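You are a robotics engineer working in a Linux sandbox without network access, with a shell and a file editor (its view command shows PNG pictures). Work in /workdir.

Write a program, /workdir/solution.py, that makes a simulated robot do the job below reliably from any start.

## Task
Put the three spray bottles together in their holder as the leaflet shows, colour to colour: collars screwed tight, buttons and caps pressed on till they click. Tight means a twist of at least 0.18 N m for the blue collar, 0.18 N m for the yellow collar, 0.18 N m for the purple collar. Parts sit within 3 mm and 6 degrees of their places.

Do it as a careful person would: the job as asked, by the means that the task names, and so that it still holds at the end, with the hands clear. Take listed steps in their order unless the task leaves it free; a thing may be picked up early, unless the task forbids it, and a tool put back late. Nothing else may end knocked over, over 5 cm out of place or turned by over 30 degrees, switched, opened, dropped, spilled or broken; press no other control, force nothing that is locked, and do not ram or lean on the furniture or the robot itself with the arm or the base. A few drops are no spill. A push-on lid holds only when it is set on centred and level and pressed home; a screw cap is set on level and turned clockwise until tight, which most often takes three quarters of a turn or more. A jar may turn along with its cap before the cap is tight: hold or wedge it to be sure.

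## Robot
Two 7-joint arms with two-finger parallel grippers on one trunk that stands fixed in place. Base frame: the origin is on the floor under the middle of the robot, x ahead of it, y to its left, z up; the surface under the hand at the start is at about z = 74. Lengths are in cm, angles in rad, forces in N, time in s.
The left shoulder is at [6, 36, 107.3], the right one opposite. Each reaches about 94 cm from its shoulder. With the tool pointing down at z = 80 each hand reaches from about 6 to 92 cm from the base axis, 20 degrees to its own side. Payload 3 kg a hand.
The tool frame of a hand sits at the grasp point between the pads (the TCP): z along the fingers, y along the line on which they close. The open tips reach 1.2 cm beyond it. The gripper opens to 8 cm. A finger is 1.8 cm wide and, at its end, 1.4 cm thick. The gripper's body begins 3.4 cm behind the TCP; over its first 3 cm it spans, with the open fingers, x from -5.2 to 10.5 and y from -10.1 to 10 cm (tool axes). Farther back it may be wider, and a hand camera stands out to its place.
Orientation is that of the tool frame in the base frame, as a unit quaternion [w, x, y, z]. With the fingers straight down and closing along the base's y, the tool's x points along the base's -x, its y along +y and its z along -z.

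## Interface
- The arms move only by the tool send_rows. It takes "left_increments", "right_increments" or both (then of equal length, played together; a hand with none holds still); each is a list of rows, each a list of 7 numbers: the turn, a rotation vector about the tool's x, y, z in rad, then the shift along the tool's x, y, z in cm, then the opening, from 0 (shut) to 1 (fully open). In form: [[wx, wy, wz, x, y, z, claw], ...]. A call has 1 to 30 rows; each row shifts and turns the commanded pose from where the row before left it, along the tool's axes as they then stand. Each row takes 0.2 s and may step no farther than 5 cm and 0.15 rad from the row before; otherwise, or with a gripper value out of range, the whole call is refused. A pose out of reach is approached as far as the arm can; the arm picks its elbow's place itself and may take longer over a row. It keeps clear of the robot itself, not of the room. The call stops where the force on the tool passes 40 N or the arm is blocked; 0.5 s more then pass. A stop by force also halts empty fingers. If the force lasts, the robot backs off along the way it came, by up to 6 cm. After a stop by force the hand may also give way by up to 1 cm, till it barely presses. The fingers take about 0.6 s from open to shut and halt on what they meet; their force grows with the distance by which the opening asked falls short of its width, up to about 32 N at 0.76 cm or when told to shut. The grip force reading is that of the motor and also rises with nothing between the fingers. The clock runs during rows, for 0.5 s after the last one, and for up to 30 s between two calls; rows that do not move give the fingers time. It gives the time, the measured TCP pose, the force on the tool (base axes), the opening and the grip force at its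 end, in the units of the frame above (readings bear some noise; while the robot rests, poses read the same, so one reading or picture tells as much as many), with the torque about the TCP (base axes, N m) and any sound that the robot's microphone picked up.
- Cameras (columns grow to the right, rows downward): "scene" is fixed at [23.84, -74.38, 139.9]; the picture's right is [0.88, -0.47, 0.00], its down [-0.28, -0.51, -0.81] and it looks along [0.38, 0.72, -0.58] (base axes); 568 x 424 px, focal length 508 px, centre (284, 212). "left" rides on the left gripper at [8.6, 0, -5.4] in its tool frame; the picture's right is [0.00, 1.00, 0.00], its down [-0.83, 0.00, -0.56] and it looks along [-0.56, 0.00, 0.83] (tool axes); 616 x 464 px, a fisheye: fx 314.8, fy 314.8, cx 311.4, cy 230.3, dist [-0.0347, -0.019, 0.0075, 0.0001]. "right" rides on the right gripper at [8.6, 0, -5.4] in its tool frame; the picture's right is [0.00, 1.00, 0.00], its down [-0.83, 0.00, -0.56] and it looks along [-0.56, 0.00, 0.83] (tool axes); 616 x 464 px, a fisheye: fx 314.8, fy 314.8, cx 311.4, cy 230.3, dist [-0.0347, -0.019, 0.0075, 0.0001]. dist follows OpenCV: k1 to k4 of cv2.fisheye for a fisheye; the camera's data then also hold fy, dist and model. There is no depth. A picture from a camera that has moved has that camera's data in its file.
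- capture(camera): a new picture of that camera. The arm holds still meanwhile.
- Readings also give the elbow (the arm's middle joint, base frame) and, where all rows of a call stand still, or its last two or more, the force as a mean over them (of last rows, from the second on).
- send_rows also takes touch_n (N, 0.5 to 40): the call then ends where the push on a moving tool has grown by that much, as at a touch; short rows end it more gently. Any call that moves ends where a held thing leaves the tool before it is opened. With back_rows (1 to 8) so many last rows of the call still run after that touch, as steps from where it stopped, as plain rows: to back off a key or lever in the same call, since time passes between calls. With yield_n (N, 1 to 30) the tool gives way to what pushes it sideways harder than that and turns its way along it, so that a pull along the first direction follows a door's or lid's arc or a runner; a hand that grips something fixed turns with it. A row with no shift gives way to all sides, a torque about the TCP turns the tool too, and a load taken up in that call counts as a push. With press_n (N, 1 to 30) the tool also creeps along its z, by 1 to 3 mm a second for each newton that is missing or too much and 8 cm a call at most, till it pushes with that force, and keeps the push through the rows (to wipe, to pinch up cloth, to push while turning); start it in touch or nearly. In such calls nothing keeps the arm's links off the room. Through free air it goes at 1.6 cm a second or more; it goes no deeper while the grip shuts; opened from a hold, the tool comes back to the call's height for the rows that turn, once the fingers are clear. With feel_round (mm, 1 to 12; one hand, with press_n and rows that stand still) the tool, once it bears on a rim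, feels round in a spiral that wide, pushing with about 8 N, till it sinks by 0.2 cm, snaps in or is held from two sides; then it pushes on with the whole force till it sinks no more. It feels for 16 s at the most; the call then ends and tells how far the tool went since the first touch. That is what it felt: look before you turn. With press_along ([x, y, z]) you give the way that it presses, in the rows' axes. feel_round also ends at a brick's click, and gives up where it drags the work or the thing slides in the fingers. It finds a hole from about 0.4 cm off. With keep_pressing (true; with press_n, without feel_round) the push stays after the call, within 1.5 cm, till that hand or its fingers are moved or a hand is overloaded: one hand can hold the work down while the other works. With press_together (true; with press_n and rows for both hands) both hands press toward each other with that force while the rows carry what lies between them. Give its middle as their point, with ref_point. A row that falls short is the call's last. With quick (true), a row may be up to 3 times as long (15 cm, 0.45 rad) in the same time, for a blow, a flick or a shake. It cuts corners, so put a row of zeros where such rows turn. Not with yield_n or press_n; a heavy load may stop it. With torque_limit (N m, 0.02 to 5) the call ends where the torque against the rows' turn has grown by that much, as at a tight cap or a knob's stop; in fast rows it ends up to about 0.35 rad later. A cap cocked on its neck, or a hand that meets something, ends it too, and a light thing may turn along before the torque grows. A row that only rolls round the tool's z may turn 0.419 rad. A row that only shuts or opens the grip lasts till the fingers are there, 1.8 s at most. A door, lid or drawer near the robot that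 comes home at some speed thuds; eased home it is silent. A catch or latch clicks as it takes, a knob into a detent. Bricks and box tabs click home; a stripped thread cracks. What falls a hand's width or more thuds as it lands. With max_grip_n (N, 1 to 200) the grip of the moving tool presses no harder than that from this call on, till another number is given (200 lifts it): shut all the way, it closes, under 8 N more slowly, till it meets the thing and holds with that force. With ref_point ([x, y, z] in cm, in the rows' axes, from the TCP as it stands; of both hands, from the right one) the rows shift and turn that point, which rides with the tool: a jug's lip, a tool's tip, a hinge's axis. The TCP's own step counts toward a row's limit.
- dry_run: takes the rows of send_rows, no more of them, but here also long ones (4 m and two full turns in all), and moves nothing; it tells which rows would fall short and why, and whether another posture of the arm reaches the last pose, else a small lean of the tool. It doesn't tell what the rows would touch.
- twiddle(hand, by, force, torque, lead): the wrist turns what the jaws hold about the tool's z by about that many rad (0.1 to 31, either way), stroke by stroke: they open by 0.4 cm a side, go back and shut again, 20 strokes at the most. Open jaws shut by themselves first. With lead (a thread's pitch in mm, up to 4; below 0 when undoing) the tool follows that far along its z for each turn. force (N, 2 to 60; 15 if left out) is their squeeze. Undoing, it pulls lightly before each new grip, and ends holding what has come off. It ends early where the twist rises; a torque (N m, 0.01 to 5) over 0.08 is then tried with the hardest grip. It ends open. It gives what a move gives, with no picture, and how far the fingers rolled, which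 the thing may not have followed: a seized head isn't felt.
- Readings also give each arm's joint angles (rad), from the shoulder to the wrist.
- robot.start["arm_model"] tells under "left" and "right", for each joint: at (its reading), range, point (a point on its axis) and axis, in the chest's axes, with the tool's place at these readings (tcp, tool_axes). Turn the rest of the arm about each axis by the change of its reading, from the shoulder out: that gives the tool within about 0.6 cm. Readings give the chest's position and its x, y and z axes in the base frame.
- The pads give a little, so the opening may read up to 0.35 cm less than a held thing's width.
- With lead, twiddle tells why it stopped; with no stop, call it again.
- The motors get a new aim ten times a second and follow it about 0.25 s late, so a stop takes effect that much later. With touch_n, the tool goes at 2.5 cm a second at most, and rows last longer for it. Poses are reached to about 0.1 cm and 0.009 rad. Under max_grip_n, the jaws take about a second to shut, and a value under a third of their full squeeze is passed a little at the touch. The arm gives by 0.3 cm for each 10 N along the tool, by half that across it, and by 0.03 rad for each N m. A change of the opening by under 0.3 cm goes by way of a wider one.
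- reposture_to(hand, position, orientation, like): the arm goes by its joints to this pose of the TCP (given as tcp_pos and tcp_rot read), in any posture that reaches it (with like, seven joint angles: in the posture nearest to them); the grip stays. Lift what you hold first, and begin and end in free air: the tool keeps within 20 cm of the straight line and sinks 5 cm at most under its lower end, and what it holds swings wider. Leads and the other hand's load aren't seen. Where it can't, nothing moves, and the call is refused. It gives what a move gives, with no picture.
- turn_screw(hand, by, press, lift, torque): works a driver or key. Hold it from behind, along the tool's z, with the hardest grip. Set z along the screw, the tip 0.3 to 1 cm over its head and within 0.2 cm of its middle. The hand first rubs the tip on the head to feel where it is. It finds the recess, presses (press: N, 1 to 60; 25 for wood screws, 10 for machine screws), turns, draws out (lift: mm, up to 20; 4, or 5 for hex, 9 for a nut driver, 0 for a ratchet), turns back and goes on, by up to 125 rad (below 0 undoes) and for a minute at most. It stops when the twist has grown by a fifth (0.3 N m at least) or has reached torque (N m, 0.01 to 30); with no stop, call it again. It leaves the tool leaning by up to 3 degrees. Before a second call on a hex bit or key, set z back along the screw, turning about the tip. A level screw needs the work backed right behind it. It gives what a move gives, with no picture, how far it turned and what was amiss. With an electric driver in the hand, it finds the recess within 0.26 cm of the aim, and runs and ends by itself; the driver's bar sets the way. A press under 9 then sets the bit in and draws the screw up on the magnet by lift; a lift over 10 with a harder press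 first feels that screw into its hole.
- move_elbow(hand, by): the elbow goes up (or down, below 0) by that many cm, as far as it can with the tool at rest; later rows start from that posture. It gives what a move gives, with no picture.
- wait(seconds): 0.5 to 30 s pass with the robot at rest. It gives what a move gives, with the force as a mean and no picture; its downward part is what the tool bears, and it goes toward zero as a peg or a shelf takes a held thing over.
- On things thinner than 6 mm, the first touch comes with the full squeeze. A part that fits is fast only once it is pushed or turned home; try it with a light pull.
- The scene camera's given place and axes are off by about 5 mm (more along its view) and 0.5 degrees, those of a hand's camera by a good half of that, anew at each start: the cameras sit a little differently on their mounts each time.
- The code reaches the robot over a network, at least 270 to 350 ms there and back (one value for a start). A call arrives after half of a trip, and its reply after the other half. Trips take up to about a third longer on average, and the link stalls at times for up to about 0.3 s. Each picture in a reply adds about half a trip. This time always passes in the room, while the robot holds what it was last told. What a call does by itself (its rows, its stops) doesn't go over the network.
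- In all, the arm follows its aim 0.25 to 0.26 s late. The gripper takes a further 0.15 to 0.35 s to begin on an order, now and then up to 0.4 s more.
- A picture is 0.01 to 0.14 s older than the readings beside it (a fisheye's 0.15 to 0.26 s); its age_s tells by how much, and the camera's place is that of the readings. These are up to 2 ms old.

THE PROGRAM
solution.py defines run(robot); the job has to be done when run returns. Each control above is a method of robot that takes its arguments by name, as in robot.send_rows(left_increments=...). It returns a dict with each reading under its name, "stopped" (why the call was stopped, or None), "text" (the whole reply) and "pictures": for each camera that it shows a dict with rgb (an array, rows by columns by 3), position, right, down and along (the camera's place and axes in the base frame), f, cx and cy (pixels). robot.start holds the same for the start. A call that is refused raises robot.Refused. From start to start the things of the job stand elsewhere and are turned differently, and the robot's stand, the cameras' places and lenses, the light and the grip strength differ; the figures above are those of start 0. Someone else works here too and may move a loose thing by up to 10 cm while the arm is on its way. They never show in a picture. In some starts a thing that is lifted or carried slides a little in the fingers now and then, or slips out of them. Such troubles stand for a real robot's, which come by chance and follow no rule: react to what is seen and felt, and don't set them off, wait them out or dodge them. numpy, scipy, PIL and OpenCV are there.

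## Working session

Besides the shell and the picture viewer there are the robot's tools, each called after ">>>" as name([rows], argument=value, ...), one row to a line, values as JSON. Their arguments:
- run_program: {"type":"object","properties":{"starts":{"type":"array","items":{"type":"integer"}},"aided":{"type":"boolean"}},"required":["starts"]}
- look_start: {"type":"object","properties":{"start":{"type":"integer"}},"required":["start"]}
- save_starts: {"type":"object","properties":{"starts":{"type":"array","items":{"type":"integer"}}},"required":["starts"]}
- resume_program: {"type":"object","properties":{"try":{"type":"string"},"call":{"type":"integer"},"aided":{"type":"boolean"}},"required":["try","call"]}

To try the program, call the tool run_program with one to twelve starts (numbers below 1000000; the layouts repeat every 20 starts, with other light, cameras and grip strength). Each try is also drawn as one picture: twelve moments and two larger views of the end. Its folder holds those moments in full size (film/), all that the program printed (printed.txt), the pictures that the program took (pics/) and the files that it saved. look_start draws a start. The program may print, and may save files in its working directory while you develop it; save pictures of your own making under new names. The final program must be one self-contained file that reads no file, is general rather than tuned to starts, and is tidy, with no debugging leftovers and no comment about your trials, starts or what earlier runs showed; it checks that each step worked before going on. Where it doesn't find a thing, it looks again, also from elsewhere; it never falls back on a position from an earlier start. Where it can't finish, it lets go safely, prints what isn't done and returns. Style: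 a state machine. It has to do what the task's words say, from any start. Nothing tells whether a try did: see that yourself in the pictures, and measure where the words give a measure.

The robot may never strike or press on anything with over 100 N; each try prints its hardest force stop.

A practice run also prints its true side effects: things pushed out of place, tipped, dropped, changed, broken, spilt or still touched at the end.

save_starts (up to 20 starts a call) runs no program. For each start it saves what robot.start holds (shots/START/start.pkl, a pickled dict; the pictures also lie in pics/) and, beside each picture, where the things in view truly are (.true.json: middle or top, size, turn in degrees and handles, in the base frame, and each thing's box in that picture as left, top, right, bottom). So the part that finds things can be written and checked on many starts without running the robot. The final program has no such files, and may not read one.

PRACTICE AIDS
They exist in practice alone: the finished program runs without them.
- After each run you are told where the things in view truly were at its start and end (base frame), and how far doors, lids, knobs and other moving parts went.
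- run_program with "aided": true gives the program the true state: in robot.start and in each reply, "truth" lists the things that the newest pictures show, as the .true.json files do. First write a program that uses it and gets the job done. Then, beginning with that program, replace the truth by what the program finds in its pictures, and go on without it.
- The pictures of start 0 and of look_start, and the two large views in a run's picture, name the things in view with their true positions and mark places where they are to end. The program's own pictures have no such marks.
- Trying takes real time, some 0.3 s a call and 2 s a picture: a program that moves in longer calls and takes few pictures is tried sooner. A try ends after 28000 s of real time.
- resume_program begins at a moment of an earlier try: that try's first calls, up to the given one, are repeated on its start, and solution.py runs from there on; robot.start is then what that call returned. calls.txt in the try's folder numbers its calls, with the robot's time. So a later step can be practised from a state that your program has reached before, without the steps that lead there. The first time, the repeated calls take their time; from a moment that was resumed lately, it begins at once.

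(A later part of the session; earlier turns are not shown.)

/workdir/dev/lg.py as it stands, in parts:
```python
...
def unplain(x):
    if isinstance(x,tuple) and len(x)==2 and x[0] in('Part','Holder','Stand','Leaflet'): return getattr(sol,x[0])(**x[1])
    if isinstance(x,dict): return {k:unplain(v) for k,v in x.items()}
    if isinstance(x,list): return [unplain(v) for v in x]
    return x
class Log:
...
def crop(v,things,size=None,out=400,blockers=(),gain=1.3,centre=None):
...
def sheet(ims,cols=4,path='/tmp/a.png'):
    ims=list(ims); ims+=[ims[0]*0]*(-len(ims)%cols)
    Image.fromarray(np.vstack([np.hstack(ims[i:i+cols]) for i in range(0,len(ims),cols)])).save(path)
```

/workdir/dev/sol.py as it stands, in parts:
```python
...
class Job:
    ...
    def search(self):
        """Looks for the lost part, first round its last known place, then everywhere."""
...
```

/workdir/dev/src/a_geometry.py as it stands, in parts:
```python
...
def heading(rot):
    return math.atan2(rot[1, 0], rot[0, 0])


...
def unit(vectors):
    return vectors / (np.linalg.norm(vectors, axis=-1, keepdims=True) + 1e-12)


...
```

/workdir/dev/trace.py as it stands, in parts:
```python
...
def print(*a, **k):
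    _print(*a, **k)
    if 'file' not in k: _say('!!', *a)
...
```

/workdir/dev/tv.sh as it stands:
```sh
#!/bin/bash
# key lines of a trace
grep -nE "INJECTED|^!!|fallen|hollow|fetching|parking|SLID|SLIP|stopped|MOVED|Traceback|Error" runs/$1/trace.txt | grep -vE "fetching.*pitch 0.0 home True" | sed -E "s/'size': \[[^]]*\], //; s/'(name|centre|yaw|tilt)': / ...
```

```bash
cd /workdir; dev/tv.sh 023_start42 | head -80
```

```text
78: r51 t=121.5 n=2 p=[43.7 1.36 81.01] y=1.57 pt=0.00 w=4.16 f=[ 0.1 0.5 -0.2] mz=-0.01 press_n=7 feel_round=3 the right tool went since the first touch: [-0.17, 0.02, 0.03] stopped in row 
118: fetching purple bottle [44.13 37.76 74. ] cost 0.91 left yaw -0.38 pitch 0.2 home True at [44.13 37.76 80.35]
134:INJECTED DROP purple bottle
135:!! carry: the purple bottle has left the fingers
141: MOVED {'purple bottle', [47.8, 32.2, 76.1], 145.0, 90
148: fallen purple bottle 3 24.0 [47.81 32.12 76.06] ax [ 1. -0.04 0. ] 0.91 | [47.81 32.12 76.06] ax [ 1. -0.04 0. ] 0.91 |
157: fallen purple bottle 4 6.0 [47.79 32.14 76.06] ax [ 1. -0.04 0. ] 0.91 | [47.79 32.14 76.06] ax [ 1. -0.04 0. ] 0.91 |
160: fetching purple bottle [43.18 32.33 76.06] cost 1.37 left yaw -3.18 pitch -0.5 home False at [49.54 32.07 76.06]
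170: parking [49. 32. 80.7] yaw -0.09 pitch 0.80
180: MOVED {'purple bottle', [50.9, 31.8, 78.6], 174.0, 0
187: fallen purple bottle 3 24.0 [50.91 31.77 78.62] ax [ 0. -0. 1.] 0.96 |
196: fallen purple bottle 4 6.0 [50.9 31.75 78.62] ax [-0. 0. 1.] 0.94 | [50.9 31.75 78.62] ax [-0. 0. 1.] 0.94 |
199: fetching purple bottle [50.9 31.75 74. ] cost 0.60 left yaw -0.10 pitch 0.2 home True at [50.9 31.75 80.35]
222: l140 t=336.6 n=2 p=[ 43.69 -15.34 81.19] y=-1.56 pt=0.18 w=4.13 f=[ 1.3 -0.4 0.6] mz=-0.04 press_n=7 feel_round=3 the left tool went since the first touch: [-0.09, 0.18, 0.04] stopped i
245:INJECTED DROP pump
246:!! carry: the pump has left the fingers
252: MOVED {'spray pump', [53.6, -19.4, 74.8], -38.0, 83
259: fallen pump 3 24.0 [ 55.57 -16.06 75.29] ax [0.5 0.86 0.12] 0.81 | [ 55.57 -16.06 75.29] ax [0.5 0.86 0.12] 0.80 | [ 44.19 -21.75 75.29] ax [ 0.94 -0.32 0.12] 0.47 |
268: fallen pump 4 6.0 [ 55.66 -15.92 75.29] ax [0.5 0.86 0.12] 0.84 | [ 55.66 -15.92 75.29] ax [0.5 0.86 0.12] 0.83 | [ 54.28 -18.8 75.29] ax [0.51 0.85 0.12] 0.38 |
270: fetching pump [ 55.02 -17.01 75.15] cost 1.51 left yaw -2.10 pitch -0.35 home True at [ 55.9 -15.52 75.64]
409: twiddle 252 t=631.3 p=[43.8 1.44 84.51] y=1.68 w=5.28 fingers rolled: 12.933 strokes: 7 stopped: the twist at the wrist rose to the torque asked for
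437:INJECTED DROP yellow collar
438:!! carry: the yellow collar has left the fingers
445: MOVED {'yellow collar', [30.0, 1.3, 75.1], -20.0, 0
452: fallen yellow collar 3 24.0 [30. 1.31 75.14] ax [ 0. -0. 1.] 0.88 |
462: fallen yellow collar 4 6.0 [30.01 1.31 75.14] ax [ 0. -0. 1.] 0.93 |
498: twiddle 312 t=791.8 p=[43.8 -6.98 84.42] y=1.43 w=5.28 fingers rolled: 12.933 strokes: 7 stopped: the twist at the wrist rose to the torque asked for
554: twiddle 350 t=906.8 p=[ 43.86 -15.48 84.43] y=-3.70 w=5.19 fingers rolled: 12.252 strokes: 6 stopped: the twist at the wrist rose to the torque asked for
587: held [43.96 1.24 86.02] tilt 0.428 off [ 0.11 -0.29 -0.82] SLID sup [0.56, 0.62, 0.77, 0.67, 0.43, 0.46] dz 0.04
590: look #97 call 374 TRUE [43.9, 1.1, 88.5] foot 87.3 yaw 66.0 tilt 25 DIN [ 0.04 -0.06 -0.93] SLIP
591: held [43.82 1.46 85.04] tilt 0.007 off [ 0. 0. -1.87] SLID sup [0.5, 0.64] dz -1.87
594: look #98 call 376 TRUE [44.0, 1.2, 90.3] foot 89.1 yaw 66.0 tilt 24 DIN [ 0.87 -0.02 -2.59] SLIP
595: held [43.84 1.45 85.37] tilt 0.271 off [-0.05 -0.03 -1.49] SLID sup [0.47, 0.43, 0.76, 0.61, 0.34, 0.77] dz -2.01
605: MOVED {'spray button', [27.0, -0.1, 74.7], 86.0, 180
615:!! release: the button does not sit right
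627: fallen button 3 24.0 [27. -0.18 74.73] ax [ 0. -0. -1.] 0.92 | [43.76 6.83 75.23] ax [-0. -0. -1.] 0.59 | [44.04 7.09 75.1 ] ax [ 0.29 0.3 -0.91] 0.54 |
636: fallen button 4 6.0 [27.03 -0.14 74.73] ax [ 0. 0. -1.] 0.88 | [23.35 6.15 82.99] ax [-0.96 0.02 0.27] 0.09 |
637: hollow bottom 0.90/0.72 bottom 0.84/0.72 bottom 0.68/0.72 bottom 0.79/0.72
667: fetching button [ 30.81 -33.67 74. ] cost 1.88 right yaw 0.69 pitch 0.5 home True at [ 30.81 -33.67 75.68]
683: held [43.75 -7.04 88.77] tilt 0.005 off [ 0. -0.01 0.23] SLID sup [0.5, 0.75] dz 0.23
696: fetching button [27.03 -0.14 75.45] cost 9.49 right yaw 4.12 pitch -0.5 home False at [27.03 -0.14 75.68]
706: parking [39. 22. 75.58] yaw 2.62 pitch 0.80
716: MOVED {'spray button', [39.2, 22.2, 74.7], 53.0, 93
723: fallen button 3 24.0 [39.21 22.08 74.75] ax [ 0.81 -0.59 -0. ] 0.73 | [43.49 7.6 75.02] ax [-0.99 0.02 0.1 ] 0.55 | [15.31 35.76 74.72] ax [-0. -0. 1.] 0.54 |
732: fallen button 4 6.0 [39.21 22.1 74.75] ax [ 0.82 -0.57 -0. ] 0.79 |
733: hollow top 0.22/0.66 bottom 0.46/0.62
735: fetching button [38.61 22.51 74.75] cost 1.57 right yaw 2.53 pitch -0.5 home False at [39.9 21.62 75.68]
740:!! approach: the button is not where it was seen
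753: fallen button 3 24.0 [39.17 22.04 74.75] ax [ 0.82 -0.58 -0. ] 0.82 | [43.43 7.66 75.18] ax [-1. -0.01 0.09] 0.66 | [15.74 36.53 74.75] ax [ 0.07 -1. 0. ] 0.44 |
762: fallen button 4 6.0 [39.21 22.1 74.75] ax [ 0.81 -0.59 -0. ] 0.76 |
763: hollow top 0.18/0.66 bottom 0.36/0.61
765: fetching button [38.62 22.53 74.75] cost 1.58 right yaw 2.51 pitch -0.5 home False at [39.89 21.61 75.68]
774: parking [39. 22. 76.] yaw 2.62 pitch 0.80
790: fallen button 3 24.0 [39.21 21.75 74.72] ax [-0. 0. 1.] 0.86 | [44.17 7.39 75.22] ax [-0. 0. -1.] 0.61 | [15.63 35.72 74.75] ax [-0.24 -0.97 -0. ] 0.60 |
799: fallen button 4 6.0 [39.21 21.73 74.72] ax [-0. 0. 1.] 0.89 |
800: hollow top 0.03/0.72 top 0.05/0.71 top 0.04/0.72 top 0.03/0.71
816:INJECTED DROP button
817:!! carry: the button has left the fingers
824: MOVED {'spray button', [44.7, 14.4, 74.7], 45.0, 93
831: fallen button 3 24.0 [44.63 14.32 74.75] ax [-0.76 0.65 0. ] 0.76 | [43.56 7.71 75.22] ax [-0. -0. -1.] 0.58 | [15.74 36.58 74.75] ax [ 0.1 -0.99 0. ] 0.49 |
842: fallen button 4 6.0 [44.65 14.33 74.75] ax [ 0.74 -0.67 -0. ] 0.71 |
843: hollow top 0.16/0.45 bottom 0.26/0.62
845: fetching button [44.11 14.82 74.75] cost 8.05 right yaw 2.41 pitch 0.0 home False at [44.93 14.08 75.4 ]
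854: parking [47. 22. 75.45] yaw 2.53 pitch 0.00
864: MOVED {'spray button', [46.3, 22.5, 74.7], 52.0, 93
871: fallen button 3 24.0 [46.26 22.39 74.75] ax [ 0.82 -0.57 -0. ] 0.74 | [18.56 48.57 74.75] ax [0.49 0.87 0. ] 0.49 | [18.55 47.33 74.75] ax [ 0.56 -0.83 0. ] 0.48 |
880: fallen button 4 6.0 [46.3 22.48 74.75] ax [ 0.8 -0.6 -0. ] 0.71 |
881: hollow top 0.18/0.65 bottom 0.33/0.62
883: fetching button [45.72 22.92 74.75] cost 1.56 right yaw 2.50 pitch -0.5 home False at [46.98 21.98 75.68]
892: parking [47. 22. 75.92] yaw 2.53 pitch 0.80
902: MOVED {'spray button', [47.4, 21.7, 74.7], 82.0, 0
909: fallen button 3 24.0 [47.37 21.66 74.72] ax [-0. -0. 1.] 0.82 | [44.3 7.2 75.25] ax [-1. 0.02 0. ] 0.73 | [68.92 5.85 74.75] ax [-0.1 -1. -0. ] 0.55 |
918: fallen button 4 6.0 [47.37 21.63 74.73] ax [-0. 0. 1.] 0.89 |
919: hollow top 0.10/0.87 top 0.03/0.72 top 0.05/0.72 top 0.02/0.72
948: fetching blue cap [ 36.97 -16.67 74. ] cost 1.58 left yaw 0.00 pitch -0.35 home True at [ 36.97 -16.67 76.84]
960: l608 t=1463.2 n=9 p=[ 36.74 -17.26 85.13] y=0.02 pt=0.61 w=3.06 f=[-2.9 0.5 4. ] mz=0.06 stopped in row 9 (left hand): the force on the tool passed its limit at 51 N (the readings are f
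964:INJECTED DROP blue cap
965:!! carry: the blue cap has left the fingers
972: MOVED {'blue cap', [36.2, -17.3, 75.8], -27.0, 180
979: fallen blue cap 3 24.0 [ 36.17 -17.27 75.8 ] ax [ 0. 0. -1.] 0.94 | [42.01 2.8 75.54] ax [0.99 0.12 0. ] 0.00 |
```

```bash
cd /workdir; dev/tv.sh 023_start42 | tail -n +81 | grep -v twiddle| cut -c1-150; sed -n '578,616p;735,741p' runs/023_start42/trace.txt | sed -E "s/ q35=[^ ]*//; s/  +/ /g" | cut -c1-160
```

```text
989: fallen blue cap 4 6.0 [ 36.19 -17.29 75.8 ] ax [ 0. -0. -1.] 0.86 |
990: hollow bottom 0.80/0.97 bottom 0.45/0.86 bottom 0.36/0.69 bottom 0.48/0.69
992: fetching blue cap [ 36.19 -17.29 77.6 ] cost 10.36 left yaw -0.20 pitch -0.5 home False at [ 36.19 -17.29 76.88]
1001: parking [47. 24. 76.23] yaw -1.86 pitch 0.80
1011: MOVED {'blue cap', [47.0, 24.3, 75.6], 163.0, 90
1018: fallen blue cap 3 24.0 [47.02 24.24 75.54] ax [ 0.29 0.96 -0. ] 0.90 | [41.63 -0.35 75.54] ax [ 0.22 0.98 -0. ] 0.00 |
1027: fallen blue cap 4 6.0 [47.01 24.26 75.54] ax [-0.29 -0.96 0. ] 0.90 |
1028: hollow bottom 0.27/0.62 top 0.25/0.60
1030: fetching blue cap [47.52 25.98 75.54] cost 2.32 left yaw -1.86 pitch 0.8 home False at [46.7 23.21 75.68]
1039: parking [47. 24. 77.22] yaw -3.03 pitch -0.50
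1049: MOVED {'blue cap', [48.0, 24.5, 75.8], 168.0, 180
1056: fallen blue cap 3 24.0 [48.04 24.5 75.8 ] ax [-0. 0. -1.] 0.95 | [41.78 -0.1 75.54] ax [ 0.26 0.97 -0. ] 0.00 |
1065: fallen blue cap 4 6.0 [48.03 24.49 75.8 ] ax [-0. -0. -1.] 0.90 |
1066: hollow bottom 0.50/0.69 bottom 0.36/0.69 bottom 0.31/0.69 bottom 0.53/0.69
1068: fetching blue cap [48.03 24.49 77.6 ] cost 9.37 left yaw -3.34 pitch -0.5 home False at [48.03 24.49 76.88]
1078: parking [47. 24. 76.19] yaw -1.86 pitch 0.80
1094: fallen blue cap 3 24.0 [47.38 23.97 75.54] ax [ 0.27 0.96 -0. ] 0.91 | [42.22 -0.57 75.54] ax [-0.36 0.93 0. ] 0.00 |
1103: fallen blue cap 4 6.0 [47.39 23.96 75.54] ax [-0.28 -0.96 0. ] 0.90 |
1104: hollow bottom 0.26/0.62 top 0.26/0.60
1106: fetching blue cap [47.89 25.69 75.54] cost 2.31 left yaw -1.85 pitch 0.8 home False at [47.09 22.92 75.68]
1115: parking [47. 22. 77.24] yaw -2.69 pitch -0.50
1125: MOVED {'blue cap', [48.2, 22.6, 75.8], -171.0, 180
1132: fallen blue cap 3 24.0 [48.16 22.58 75.8 ] ax [ 0. 0. -1.] 0.95 | [41.53 -0.11 75.54] ax [0.14 0.99 0. ] 0.00 |
1141: fallen blue cap 4 6.0 [48.16 22.58 75.8 ] ax [ 0. -0. -1.] 0.80 |
1142: hollow bottom 0.61/0.69 bottom 0.33/0.69 bottom 0.27/0.69 bottom 0.52/0.69
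1144: fetching blue cap [48.16 22.58 77.6 ] cost 9.37 left yaw -3.34 pitch -0.5 home False at [48.16 22.58 76.88]
1154: parking [49. 22. 76.28] yaw -1.89 pitch 0.80
1164: MOVED {'blue cap', [49.4, 22.2, 75.6], -18.0, 90
1171: fallen blue cap 3 24.0 [49.34 22.1 75.54] ax [ 0.31 0.95 -0. ] 0.89 | [44.04 1.21 78.73] ax [-0.09 1. 0. ] 0.00 |
1180: fallen blue cap 4 6.0 [49.34 22.12 75.54] ax [ 0.31 0.95 -0. ] 0.89 |
1181: hollow top 0.27/0.62 bottom 0.27/0.60
1183: fetching blue cap [48.78 20.41 75.54] cost 1.65 left yaw -1.89 pitch -0.5 home False at [49.65 23.03 75.68]
1192: parking [49. 24. 77.14] yaw -0.27 pitch 0.80
1202: MOVED {'blue cap', [50.2, 23.8, 75.8], 155.0, 0
1209: fallen blue cap 3 24.0 [50.18 23.81 75.8 ] ax [-0. -0. 1.] 0.91 | [42.1 0.06 75.54] ax [-0.97 0.25 0. ] 0.00 |
1218: fallen blue cap 4 6.0 [50.17 23.83 75.8 ] ax [0. 0. 1.] 0.89 |
1219: hollow top 0.09/0.70 top 0.20/0.69 top 0.05/0.69 top 0.06/0.69
1249: fetching yellow cap [ 34.34 -39.97 74. ] cost 1.23 right yaw -0.09 pitch 0.35 home True at [ 34.34 -39.97 76.84]
1312:!! all three bottles are put together
CARRY [('button', 'blue')] cpu 87
 l368 t=937.4 n=5 p=[ 37.23 -24.65 92.02] y=-1.37 pt=0.00 w=1.41 f=[ 0. -0.6 -0.7] mz=0.0
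 l369 t=939.9 n=8 p=[43.68 1.24 90.07] y=-1.18 pt=0.00 w=1.41 f=[-0.1 0.4 0. ] mz=-0.01
SEAT [('button', 'blue')] cpu 87
 look #95 call 370 TRUE [43.7, 1.2, 89.4] foot 88.7 yaw 69.0 tilt 0 DIN [-0.04 -0.04 -0.01]
 held [43.73 1.22 88.67] tilt 0.003 off [ 0.01 -0.03 0.01] sup [0.81, 0.88] dz 0.05
 sight_seat [43.8 1.48 85.83] err [ 0.07 0.26 -2.84]
 l371 t=942.3 n=3 p=[43.84 1.51 88.27] y=-1.18 pt=0.00 w=1.41 f=[-1.2 -0.2 0.1] mz=-0.01 touch_n=4
 look #96 call 372 TRUE [43.8, 1.5, 87.6] foot 86.8 yaw 69.0 tilt 0 DIN [-0.01 -0.06 -0.04]
 held [43.96 1.24 86.02] tilt 0.428 off [ 0.11 -0.29 -0.82] SLID sup [0.56, 0.62, 0.77, 0.67, 0.43, 0.46] dz 0.04
 sight_seat [43.8 1.48 85.83] err [-0.16 0.24 -0.19]
 l373 t=944.9 n=4 p=[44.04 0.85 89.1 ] y=-1.18 pt=0.44 w=1.41 f=[-1. -0.8 -0.3] mz=-0.03 touch_n=4
 look #97 call 374 TRUE [43.9, 1.1, 88.5] foot 87.3 yaw 66.0 tilt 25 DIN [ 0.04 -0.06 -0.93] SLIP
 held [43.82 1.46 85.04] tilt 0.007 off [ 0. 0. -1.87] SLID sup [0.5, 0.64] dz -1.87
 sight_seat [43.82 1.48 85.83] err [0. 0.02 0.79]
 l375 t=947.1 n=2 p=[44.15 0.91 90.91] y=-1.18 pt=0.43 w=1.41 f=[0.5 0. 0.2] mz=0.01 touch_n=4
 look #98 call 376 TRUE [44.0, 1.2, 90.3] foot 89.1 yaw 66.0 tilt 24 DIN [ 0.87 -0.02 -2.59] SLIP
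 held [43.84 1.45 85.37] tilt 0.271 off [-0.05 -0.03 -1.49] SLID sup [0.47, 0.43, 0.76, 0.61, 0.34, 0.77] dz -2.01
 sight_seat [43.81 1.45 85.83] err [-0.03 0.01 0.46]
 l377 t=949.5 n=3 p=[44.61 -0.41 92.08] y=-1.18 pt=0.70 w=1.41 f=[0.2 0.4 0.5] mz=0.01 touch_n=4
 l378 t=951.7 n=7 p=[44.61 -0.41 90.29] y=-1.18 pt=0.70 w=1.41 f=[0. 0.8 0.4] mz=0.01 touch_n=8
 l379 t=953.8 n=6 p=[44.64 -0.45 87.7 ] y=-1.18 pt=0.70 w=1.41 f=[-0.5 -0.2 -0.8] mz=0.03 press_n=12
 l380 t=955.8 n=6 p=[44.68 -0.64 85.97] y=-1.18 pt=0.70 w=1.41 f=[-2.1 0.2 18. ] mz=-0.01 press_n=18
 l381 t=957.8 n=6 p=[44.77 -0.76 85. ] y=-1.18 pt=0.70 w=1.4 f=[ 2.9 -4.7 12.6] mz=-0.04 press_n=25
RELEASE [('button', 'blue')] cpu 88
 l382 t=960.7 n=2 p=[44.77 -0.79 85.05] y=-1.18 pt=0.70 w=2.5 f=[0.5 0.2 0.2] mz=0.03
 l383 t=962.2 n=3 p=[44.59 -0.4 88.36] y=-1.18 pt=0.69 w=2.5 f=[-0.4 0.7 0.6] mz=-0.02
 MOVED {'name': 'spray button', 'centre': [27.0, -0.1, 74.7], 'size': [1.5, 1.5, 1.5], 'yaw': 86.0, 'tilt': 180, 'foot_top_z': [74.0, 75.5]} [[37.3, -24.8, 74.7
 look #99 call 384 TRUE [27.0, -0.1, 74.7] foot 74.0 yaw 86.0 tilt 180
 top_sits False button rise -0.34 tilt 0.009 sup 0.39
 l385 t=964.1 n=2 p=[44.69 -0.37 95.38] y=-1.18 pt=0.70 w=2.5 f=[-0.7 -0.5 -0.8] mz=0.01
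 l386 t=966.0 n=5 p=[44.64 0.32 95.32] y=-0.94 pt=0.30 w=7.97 f=[ 0.8 0.1 -0.3] mz=0.03
 look #100 call 387 TRUE [27.0, -0.1, 74.7] foot 74.0 yaw 86.0 tilt 180
 top_sits False button rise 0.29 tilt 0.007 sup 0.38
 l388 t=970.2 n=13 p=[42.75 0.39 95.44] y=-2.34 pt=0.31 w=7.97 f=[ 0.2 -0.3 0. ] mz=0.03
 look #101 call 389 TRUE [27.0, -0.1, 74.7] foot 74.0 yaw 86.0 tilt 180
 top_sits False button rise -0.06 tilt 0.011 sup 0.54
!! release: the button does not sit right
RECOVER [('button', 'blue')] cpu 89
 fetching button [38.61 22.51 74.75] cost 1.57 right yaw 2.53 pitch -0.5 home False at [39.9 21.62 75.68]
APPROACH [('button', 'purple')] cpu 112
 r463 t=1140.3 n=25 p=[39.89 21.54 82.65] y=2.54 pt=-0.50 w=2.59 f=[ 0.5 -0.3 -0.1] mz=-0.02
 look #125 call 464 TRUE [39.2, 22.2, 74.7] foot 73.7 yaw 53.0 tilt 93
 resight None sup [0.5]
!! approach: the button is not where it was seen
RECOVER [('button', 'purple')] cpu 112
```

```bash
cd /workdir; sed -n '278,308p;372,383p;790,800p;905,960p' runs/023_start41/trace.txt | sed -E "s/  +/ /g" | grep -v "^ look\|^CHOOSE\|sight_seat" | cut -c1-200 | head -85
```

```text
 r176 t=434.5 n=14 p=[ 41.75 -34.59 92.38] y=0.31 pt=0.20 w=2.34 f=[ 0. -0.5 -0.1] mz=-0.01 q35=-0.0,-0.1
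 resight [ 41.7 -34.58 83.7 ] off [-0. 0.05 0. ] tilt 0.00 sup [0.82]
GRASP [('pump', 'blue')] cpu 77
 r178 t=438.6 n=7 p=[ 41.73 -34.59 85.78] y=0.31 pt=0.20 w=2.34 f=[ 0.1 0.8 -0.1] mz=0.0 q35=-0.0,-0.1 touch_n=4
 r179 t=439.6 n=1 p=[ 41.67 -34.52 85.45] y=0.32 pt=0.20 w=2.34 f=[ 0.5 -0.1 -0.6] mz=0.0 q35=-0.0,-0.1 touch_n=4
 r180 t=441.3 n=2 p=[ 41.69 -34.56 85.45] y=0.32 pt=0.20 w=1.2 f=[ 0.4 -0.1 -0.6] mz=-0.02 q35=-0.0,-0.1
CARRY [('pump', 'blue')] cpu 77
 r181 t=442.9 n=4 p=[ 41.62 -34.4 100.09] y=0.32 pt=0.21 w=1.2 f=[ 0.4 -0.3 0.2] mz=-0.03 q35=-0.0,-0.1
 r182 t=447.1 n=13 p=[43.81 1.05 95.92] y=0.78 pt=0.20 w=1.2 f=[ 0. 0. -0.6] mz=0.02 q35=0.4,-0.1
SEAT [('pump', 'blue')] cpu 77
 MOVED {'name': 'spray pump', 'centre': [53.7, -42.3, 74.8], 'size': [2.3, 2.3, 10.8], 'yaw': -18.0, 'tilt': 83, 'foot_top_z': [72.7, 76.9]} [[41.8, -34.7, 80.9], [43.5, -39.9, 80.9], [45.2, -45.2, 80
 held [43.83 1.23 94.15] tilt 0.010 off [0.03 0.08 0.01] sup [0.68, 0.68] dz 0.12
 r184 t=452.6 n=9 p=[43.75 1.6 88.59] y=0.78 pt=0.21 w=1.2 f=[ 0.1 -0.3 -0.2] mz=0.04 q35=0.3,-0.1 touch_n=4
 held [43.98 1.84 87.13] tilt 0.631 off [0.22 0.21 0.3 ] SLID sup [0.42, 0.67, 0.65, 0.5, 0.46, 0.49] dz 0.14
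 r186 t=455.8 n=5 p=[44.19 2.08 88. ] y=0.79 pt=0.81 w=1.2 f=[ 0.6 -0.5 -0.3] mz=0.06 q35=0.3,-0.2 touch_n=4 TOUCH
 held [43.46 1.34 85.86] tilt 0.167 off [-0.38 -0.35 -0.75] SLID sup [0.49, 0.6, 0.61, 0.6, 0.43, 0.75] dz -1.00
 r188 t=457.8 n=2 p=[44.27 1.88 88.82] y=0.78 pt=0.65 w=1.2 f=[ 0.5 -0.5 -0.2] mz=-0.04 q35=0.3,-0.1 touch_n=4
 held [43.69 1.45 86.61] tilt 0.005 off [-0.02 0. 0.01] sup [0.6, 0.56] dz -0.18
 r190 t=459.5 n=1 p=[44.15 1.93 88.86] y=0.78 pt=0.64 w=1.2 f=[ 0.4 -0.6 -1.1] mz=-0.01 q35=0.3,-0.1 touch_n=4
 r191 t=463.1 n=13 p=[44.16 1.95 85.87] y=0.78 pt=0.64 w=1.2 f=[-0.9 -1.4 0.5] mz=-0.01 q35=0.3,-0.2 touch_n=3 TOUCH
RELEASE [('pump', 'blue')] cpu 78
 r192 t=464.8 n=2 p=[44.16 1.95 85.87] y=0.78 pt=0.64 w=2.29 f=[-0.4 -0.3 0.2] mz=0.0 q35=0.3,-0.2
 fetching pump [ 53.63 -39.44 75.15] cost 2.13 right yaw 1.58 pitch 0.65 home True at [ 53.61 -37.57 75.7 ]
APPROACH [('pump', 'purple')] cpu 100
 r231 t=560.4 n=25 p=[ 53.48 -37.5 82.63] y=1.58 pt=0.65 w=2.38 f=[ 0.4 0.7 -0.5] mz=-0.03 q35=-0.7,-0.6
 resight [ 53.61 -39.44 75.15] off [-0.02 -0. 0. ] tilt 1.46 sup [0.83]
GRASP [('pump', 'purple')] cpu 100
 r233 t=562.6 n=7 p=[ 53.59 -37.57 81.77] y=1.58 pt=0.65 w=2.38 f=[-1.1 0.6 -0.5] mz=-0.02 q35=-0.7,-0.6 touch_n=4 TOUCH
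!! grasp: the hand met something on its way down
RECOVER [('pump', 'purple')] cpu 100
 r234 t=564.1 n=2 p=[ 53.58 -37.56 81.77] y=1.58 pt=0.65 w=3.51 f=[-0.7 -1.3 0. ] mz=0.0 q35=-0.7,-0.6
 r235 t=565.7 n=4 p=[ 53.68 -37.46 88.77] y=1.58 pt=0.65 w=3.51 f=[-0.1 0.4 0.6] mz=0.04 q35=-0.8,-0.7
 l459 t=1056.9 n=22 p=[ 42.13 48.04 105.9 ] y=-0.00 pt=-0.01 w=7.94 f=[ 0.7 -0.1 -0.1] mz=-0.02 q35=-0.0,0.0
 r460 t=1060.6 n=14 p=[ 24.91 -31.64 82.59] y=0.34 pt=0.80 w=4.15 f=[-0.6 0.8 0.4] mz=-0.01 q35=0.3,-0.1
 resight [ 27.68 -30.77 75.54] off [ 0.05 -0.01 -0. ] tilt 1.57 sup [0.84]
GRASP [('cap', 'blue')] cpu 110
 r462 t=1064.9 n=7 p=[ 24.92 -31.82 76.69] y=0.33 pt=0.79 w=4.15 f=[ 0.4 0.4 -0.4] mz=0.02 q35=0.3,-0.2 touch_n=4 TOUCH
!! grasp: the hand met something on its way down
RECOVER [('cap', 'blue')] cpu 110
 r463 t=1066.4 n=2 p=[ 24.9 -31.82 76.7 ] y=0.33 pt=0.80 w=5.28 f=[-0.5 0. 0.1] mz=0.0 q35=0.3,-0.2
 r464 t=1068.0 n=4 p=[ 24.89 -31.81 83.8 ] y=0.33 pt=0.79 w=5.28 f=[-0.3 0.9 -0.5] mz=0.0 q35=0.3,-0.1
RECOVER [('cap', 'blue')] cpu 112
 r508 t=1147.5 n=2 p=[ 25.03 -31.71 76.71] y=0.33 pt=0.79 w=5.25 f=[-0.4 -0.6 0. ] mz=0.02 q35=0.2,-0.2
 r509 t=1149.2 n=4 p=[ 25. -31.73 83.81] y=0.33 pt=0.79 w=5.25 f=[-0.3 0.5 0.5] mz=-0.02 q35=0.3,-0.1
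 fetching blue cap [ 27.68 -30.77 75.54] cost 60.02 right yaw 0.32 pitch 0.8 home False at [ 24.95 -31.69 75.68]
APPROACH [('cap', 'blue')] cpu 112
 r510 t=1151.0 n=2 p=[ 25. -31.63 82.66] y=0.32 pt=0.80 w=4.15 f=[ 0. 0.2 -1. ] mz=-0.02 q35=0.3,-0.1
 resight [ 27.68 -30.79 75.54] off [-0. -0.02 0. ] tilt 1.57 sup [0.81]
GRASP [('cap', 'blue')] cpu 112
 r512 t=1155.2 n=7 p=[ 24.72 -31.68 76.05] y=0.33 pt=0.80 w=4.15 f=[-0.3 -0.5 0.1] mz=-0.01 q35=0.2,-0.2 touch_n=4
 r513 t=1156.2 n=1 p=[ 24.95 -31.76 75.62] y=0.33 pt=0.80 w=4.15 f=[-0.9 -0.5 -0.5] mz=-0.07 q35=0.2,-0.2 touch_n=4
 r514 t=1157.9 n=2 p=[ 24.95 -31.76 75.62] y=0.33 pt=0.80 w=3.04 f=[ 0.3 -0.3 -0.2] mz=0.02 q35=0.2,-0.2
 parking [35. 16. 75.62] yaw 2.24 pitch 0.80
PARK [('cap', 'blue')] cpu 112
 r515 t=1159.9 n=4 p=[ 24.99 -31.93 87.64] y=0.33 pt=0.80 w=3.04 f=[-0.8 0.5 0. ] mz=-0.01 q35=0.3,-0.0
 r516 t=1164.4 n=18 p=[35.02 16.32 79.65] y=2.24 pt=0.80 w=3.04 f=[-0.9 0. 0.4] mz=0.01 q35=0.6,-1.0
 r517 t=1167.4 n=9 p=[35.05 15.89 75.55] y=2.24 pt=0.80 w=3.04 f=[-0.7 0.3 -0.8] mz=0.0 q35=0.5,-1.1 touch_n=3 TOUCH
 r518 t=1169.0 n=2 p=[35.05 15.89 75.55] y=2.24 pt=0.80 w=4.15 f=[-0.6 -0.5 -0.6] mz=-0.04 q35=0.5,-1.1
 r519 t=1170.7 n=4 p=[35.14 15.9 82.52] y=2.24 pt=0.80 w=4.15 f=[ 0.5 0.7 -0.4] mz=-0.03 q35=0.6,-1.0
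SEARCH [('cap', 'blue')] cpu 112
 r520 t=1172.2 n=3 p=[35.01 15.85 93.22] y=2.24 pt=0.80 w=4.15 f=[ 0.9 -0.7 0.2] mz=-0.04 q35=0.6,-0.9
 r521 t=1175.0 n=10 p=[32.92 16.67 92.89] y=1.30 pt=0.30 w=8.0 f=[-0.2 -0.5 -0.4] mz=0.0 q35=0.7,-0.4
 MOVED {'name': 'blue cap', 'centre': [34.7, 16.9, 75.6], 'size': [3.1, 3.1, 3.7], 'yaw': -141.0, 'tilt': 90, 'foot_top_z': [73.8, 77.3]} [[29.7, -30.9, 75.8], [25.9, -31.5, 75.6]]
 r523 t=1181.5 n=13 p=[34.48 17.21 93.09] y=2.50 pt=0.30 w=8.0 f=[-0.5 0.6 -0.2] mz=0.01 q35=0.0,-0.4
 r525 t=1185.4 n=13 p=[34.59 19. 92.94] y=3.70 pt=0.31 w=8.0 f=[-0.4 -1. -0.5] mz=-0.01 q35=0.2,-0.4
 seated [43.61 1.77 84.43] 0.11
 fallen blue cap 3 24.0 [34.61 16.94 75.54] ax [-0.62 0.79 0. ] 0.92 | [42.2 1.35 75.54] ax [-0.99 -0.1 0. ] 0.00 | [42.24 1.21 75.54] ax [-1. -0.09 0. ] 0.00 |
 r527 t=1193.7 n=6 p=[38.37 20.34 86.85] y=3.88 pt=-0.15 w=8.0 f=[ 0. -0.3 0.1] mz=0.01 q35=0.3,-0.1
 r529 t=1197.7 n=13 p=[38.29 13.85 86.94] y=2.47 pt=-0.14 w=8.0 f=[-0.3 0.1 0.1] mz=-0.02 q35=0.1,0.2
 r531 t=1201.7 n=13 p=[32.27 12.61 86.88] y=1.07 pt=-0.15 w=8.0 f=[-0.1 -0.3 0.8] mz=0.02 q35=-0.2,0.2
 r533 t=1205.6 n=13 p=[29.82 17.89 86.81] y=-0.22 pt=-0.15 w=8.0 f=[-0.3 0. -0.4] mz=0.0 q35=-0.6,0.2
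 fallen blue cap 4 6.0 [34.58 16.99 75.54] ax [-0.62 0.78 -0. ] 0.78 |
 hollow bottom 0.41/0.59 top 0.33/0.45
 fetching blue cap [35.7 15.58 75.54] cost 2.93 right yaw 2.24 pitch 0.8 home False at [33.91 17.84 75.68]
APPROACH [('cap', 'blue')] cpu 120
 r535 t=1214.9 n=26 p=[33.92 17.98 82.84] y=2.23 pt=0.80 w=4.2 f=[-0.3 -0.5 -0.2] mz=0.01 q35=0.2,-0.8
 resight [35.71 15.54 75.54] off [ 0.01 -0.04 0. ] tilt 1.57 sup [0.86]
GRASP [('cap', 'blue')] cpu 120
 r537 t=1219.1 n=8 p=[33.92 17.76 75.84] y=2.25 pt=0.80 w=4.2 f=[-0.5 -0.1 0.8] mz=-0.05 q35=0.2,-0.8 touch_n=4
 r538 t=1220.2 n=1 p=[33.83 17.8 75.62] y=2.25 pt=0.80 w=4.2 f=[0. 0.6 0. ] mz=0.0 q35=0.2,-0.8 touch_n=4
 r539 t=1221.8 n=2 p=[33.82 17.76 75.63] y=2.26 pt=0.80 w=2.98 f=[-0.2 0.1 -0.9] mz=-0.01 q35=0.2,-0.8
 parking [33. 18. 77.25] yaw 3.07 pitch -0.50
PARK [('cap', 'blue')] cpu 120
 r540 t=1223.3 n=2 p=[33.98 17.77 81.14] y=2.25 pt=0.80 w=2.98 f=[ 0.6 -0.2 0.3] mz=-0.02 q35=0.2,-0.8
 r541 t=1226.7 n=13 p=[32.95 17.87 81.31] y=3.07 pt=-0.49 w=2.98 f=[-0.4 -0.5 -0.1] mz=0.04 q35=0.8,-0.3
```

```bash
cd /workdir; grep -n "passed its limit" runs/023_start44/trace.txt | cut -c1-200; grep -n -A1 "passed its limit" runs/023_start44/trace.txt | tail -1 | cut -c1-150; grep -h hollow runs/023_start44/trace.txt; cat > /tmp/v6.py <<'EOF'
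import sys; sys.path.insert(0,'/workdir/dev')
from lg import *
L=Log('023_start41'); last=None
for i in range(len(L)):
    st=unplain(L.L[i]['job'])['scene']['stand']
    if st is not None and (last is None or np.linalg.norm(st.pos-last)>0.01): print(i,st.pos,heading(st.rot)); last=st.pos
import re
ims=[]
for run in ('023_start42','023_start41','023_start44'):
    L=Log(run); looks=[]
    for line in open(f'runs/{run}/trace.txt'):
        m=re.search(r'look #(\d+)',line)
        if m: looks.append(int(m.group(1)))
        m=re.search(r'fallen (\w+ )?(cap|button) (\d) 6.0 \[(.*?)\] ax \[(.*?)\]',line)
        if m:
            c=np.array(m.group(4).split(),float); ax=np.array(m.group(5).split(),float)
            if abs(ax[2])<0.5:
                for n in looks[-int(m.group(3)):]:
                    v=L[n]
                    if abs(unit(v.eye-c)@ax)>0.4: ims.append(crop(v,[],size=315*(3 if m.group(2)=='cap' else 1.4)/np.linalg.norm(v.eye-c),centre=c,out=170,gain=1.2))
L=Log('023_start42'); v=L[125]; ims.append(crop(v,[v.job['part']],out=170))
sheet(ims,7)
EOF
python3 /tmp/v6.py
```

```text
650:   r410 t=1047.1 n=11 p=[61.42 -7.04 84.77] y=3.12 pt=0.84 w=1.41 f=[-1.  -0.1  1.4] mz=0.01 q35=-1.0,-0.4 stopped in row 11 (right hand): the force on the tool passed its limit at 68 N (the readi
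651-   r411 t=1048.9 n=2 p=[60.65 -7.67 84.48] y=3.12 pt=0.83 w=3.39 f=[0.1 0.1 0.8] mz=-0.01 q35=-1.0,-0.4
   hollow bottom 0.68/0.63 top 0.19/0.43
   hollow top 0.22/0.65 bottom 0.28/0.61
   hollow top 0.03/0.73 top 0.02/0.72 top 0.06/0.72 top 0.01/0.73
   hollow bottom 0.43/0.86 bottom 0.41/0.70 bottom 0.45/0.71 bottom 0.19/0.70
   hollow top 0.28/0.62 bottom 0.51/0.61
   hollow top 0.08/0.70 top 0.21/0.69 top 0.04/0.69 top 0.07/0.68
8 [ 43.  -39.5  83.7] 0.31500000000000006
67 [ 46.5 -48.5  83.7] 0.385
```

View /tmp/a.png

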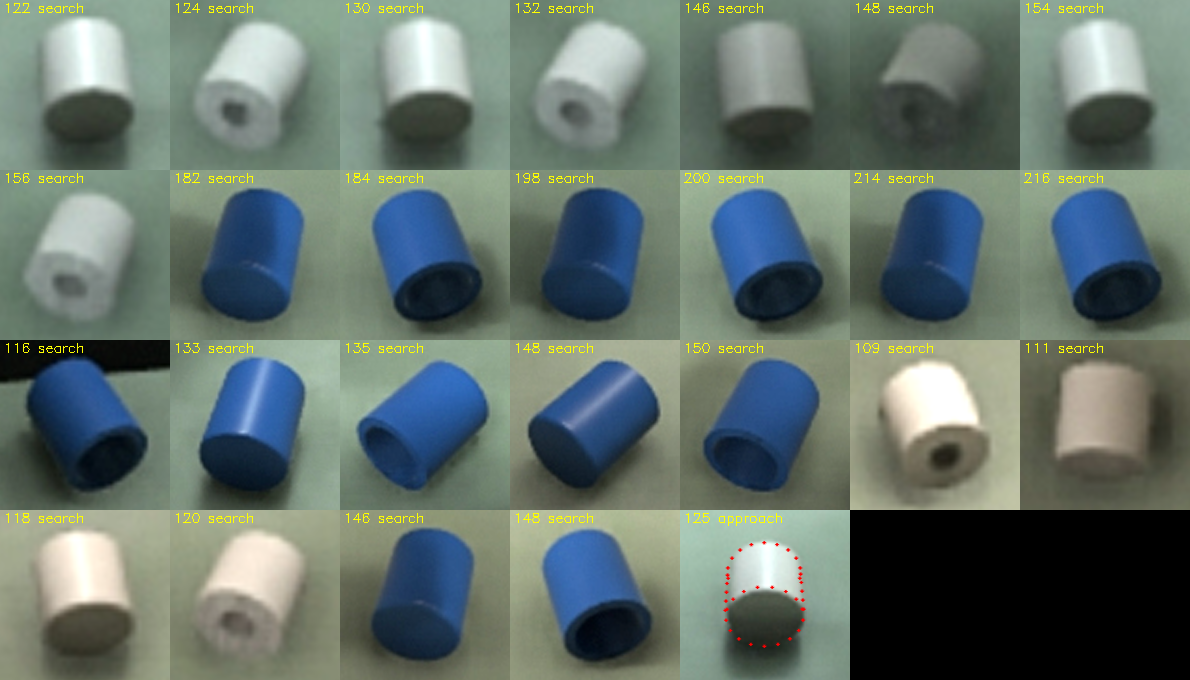

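```bash
cd /workdir; ls; ls dev dev/src; wc dev/src/*; cat dev/build.sh
```

```text
dev
pics
runs
shots
solution.py
start0
dev:
ba0.py
base.py
base2.py
build.sh
data.py
dims.py
drops.py
ed.py
exp.py
fitb.py
fitr.py
lg.py
mont.py
scatter.py
scenes.py
sol.py
src
src_v1
src_v2
t_acc.py
t_bad.py
t_fall.py
t_survey.py
trace.py
tv.sh
vis0.py
x1.py

dev/src:
a_geometry.py
b_vision.py
c_arm.py
d_plan.py
e_job.py
  358  1754 14284 dev/src/a_geometry.py
  555  3751 29673 dev/src/b_vision.py
  200  1034  9093 dev/src/c_arm.py
  298  1881 15347 dev/src/d_plan.py
  469  2310 21464 dev/src/e_job.py
 1880 10730 89861 total
#!/bin/bash
# build.sh [tail]  -> solution.py
cd /workdir; cat dev/src/[a-z]_*.py > dev/sol.py; cp dev/sol.py solution.py
for t in "$@"; do cat dev/$t.py >> solution.py; done
```

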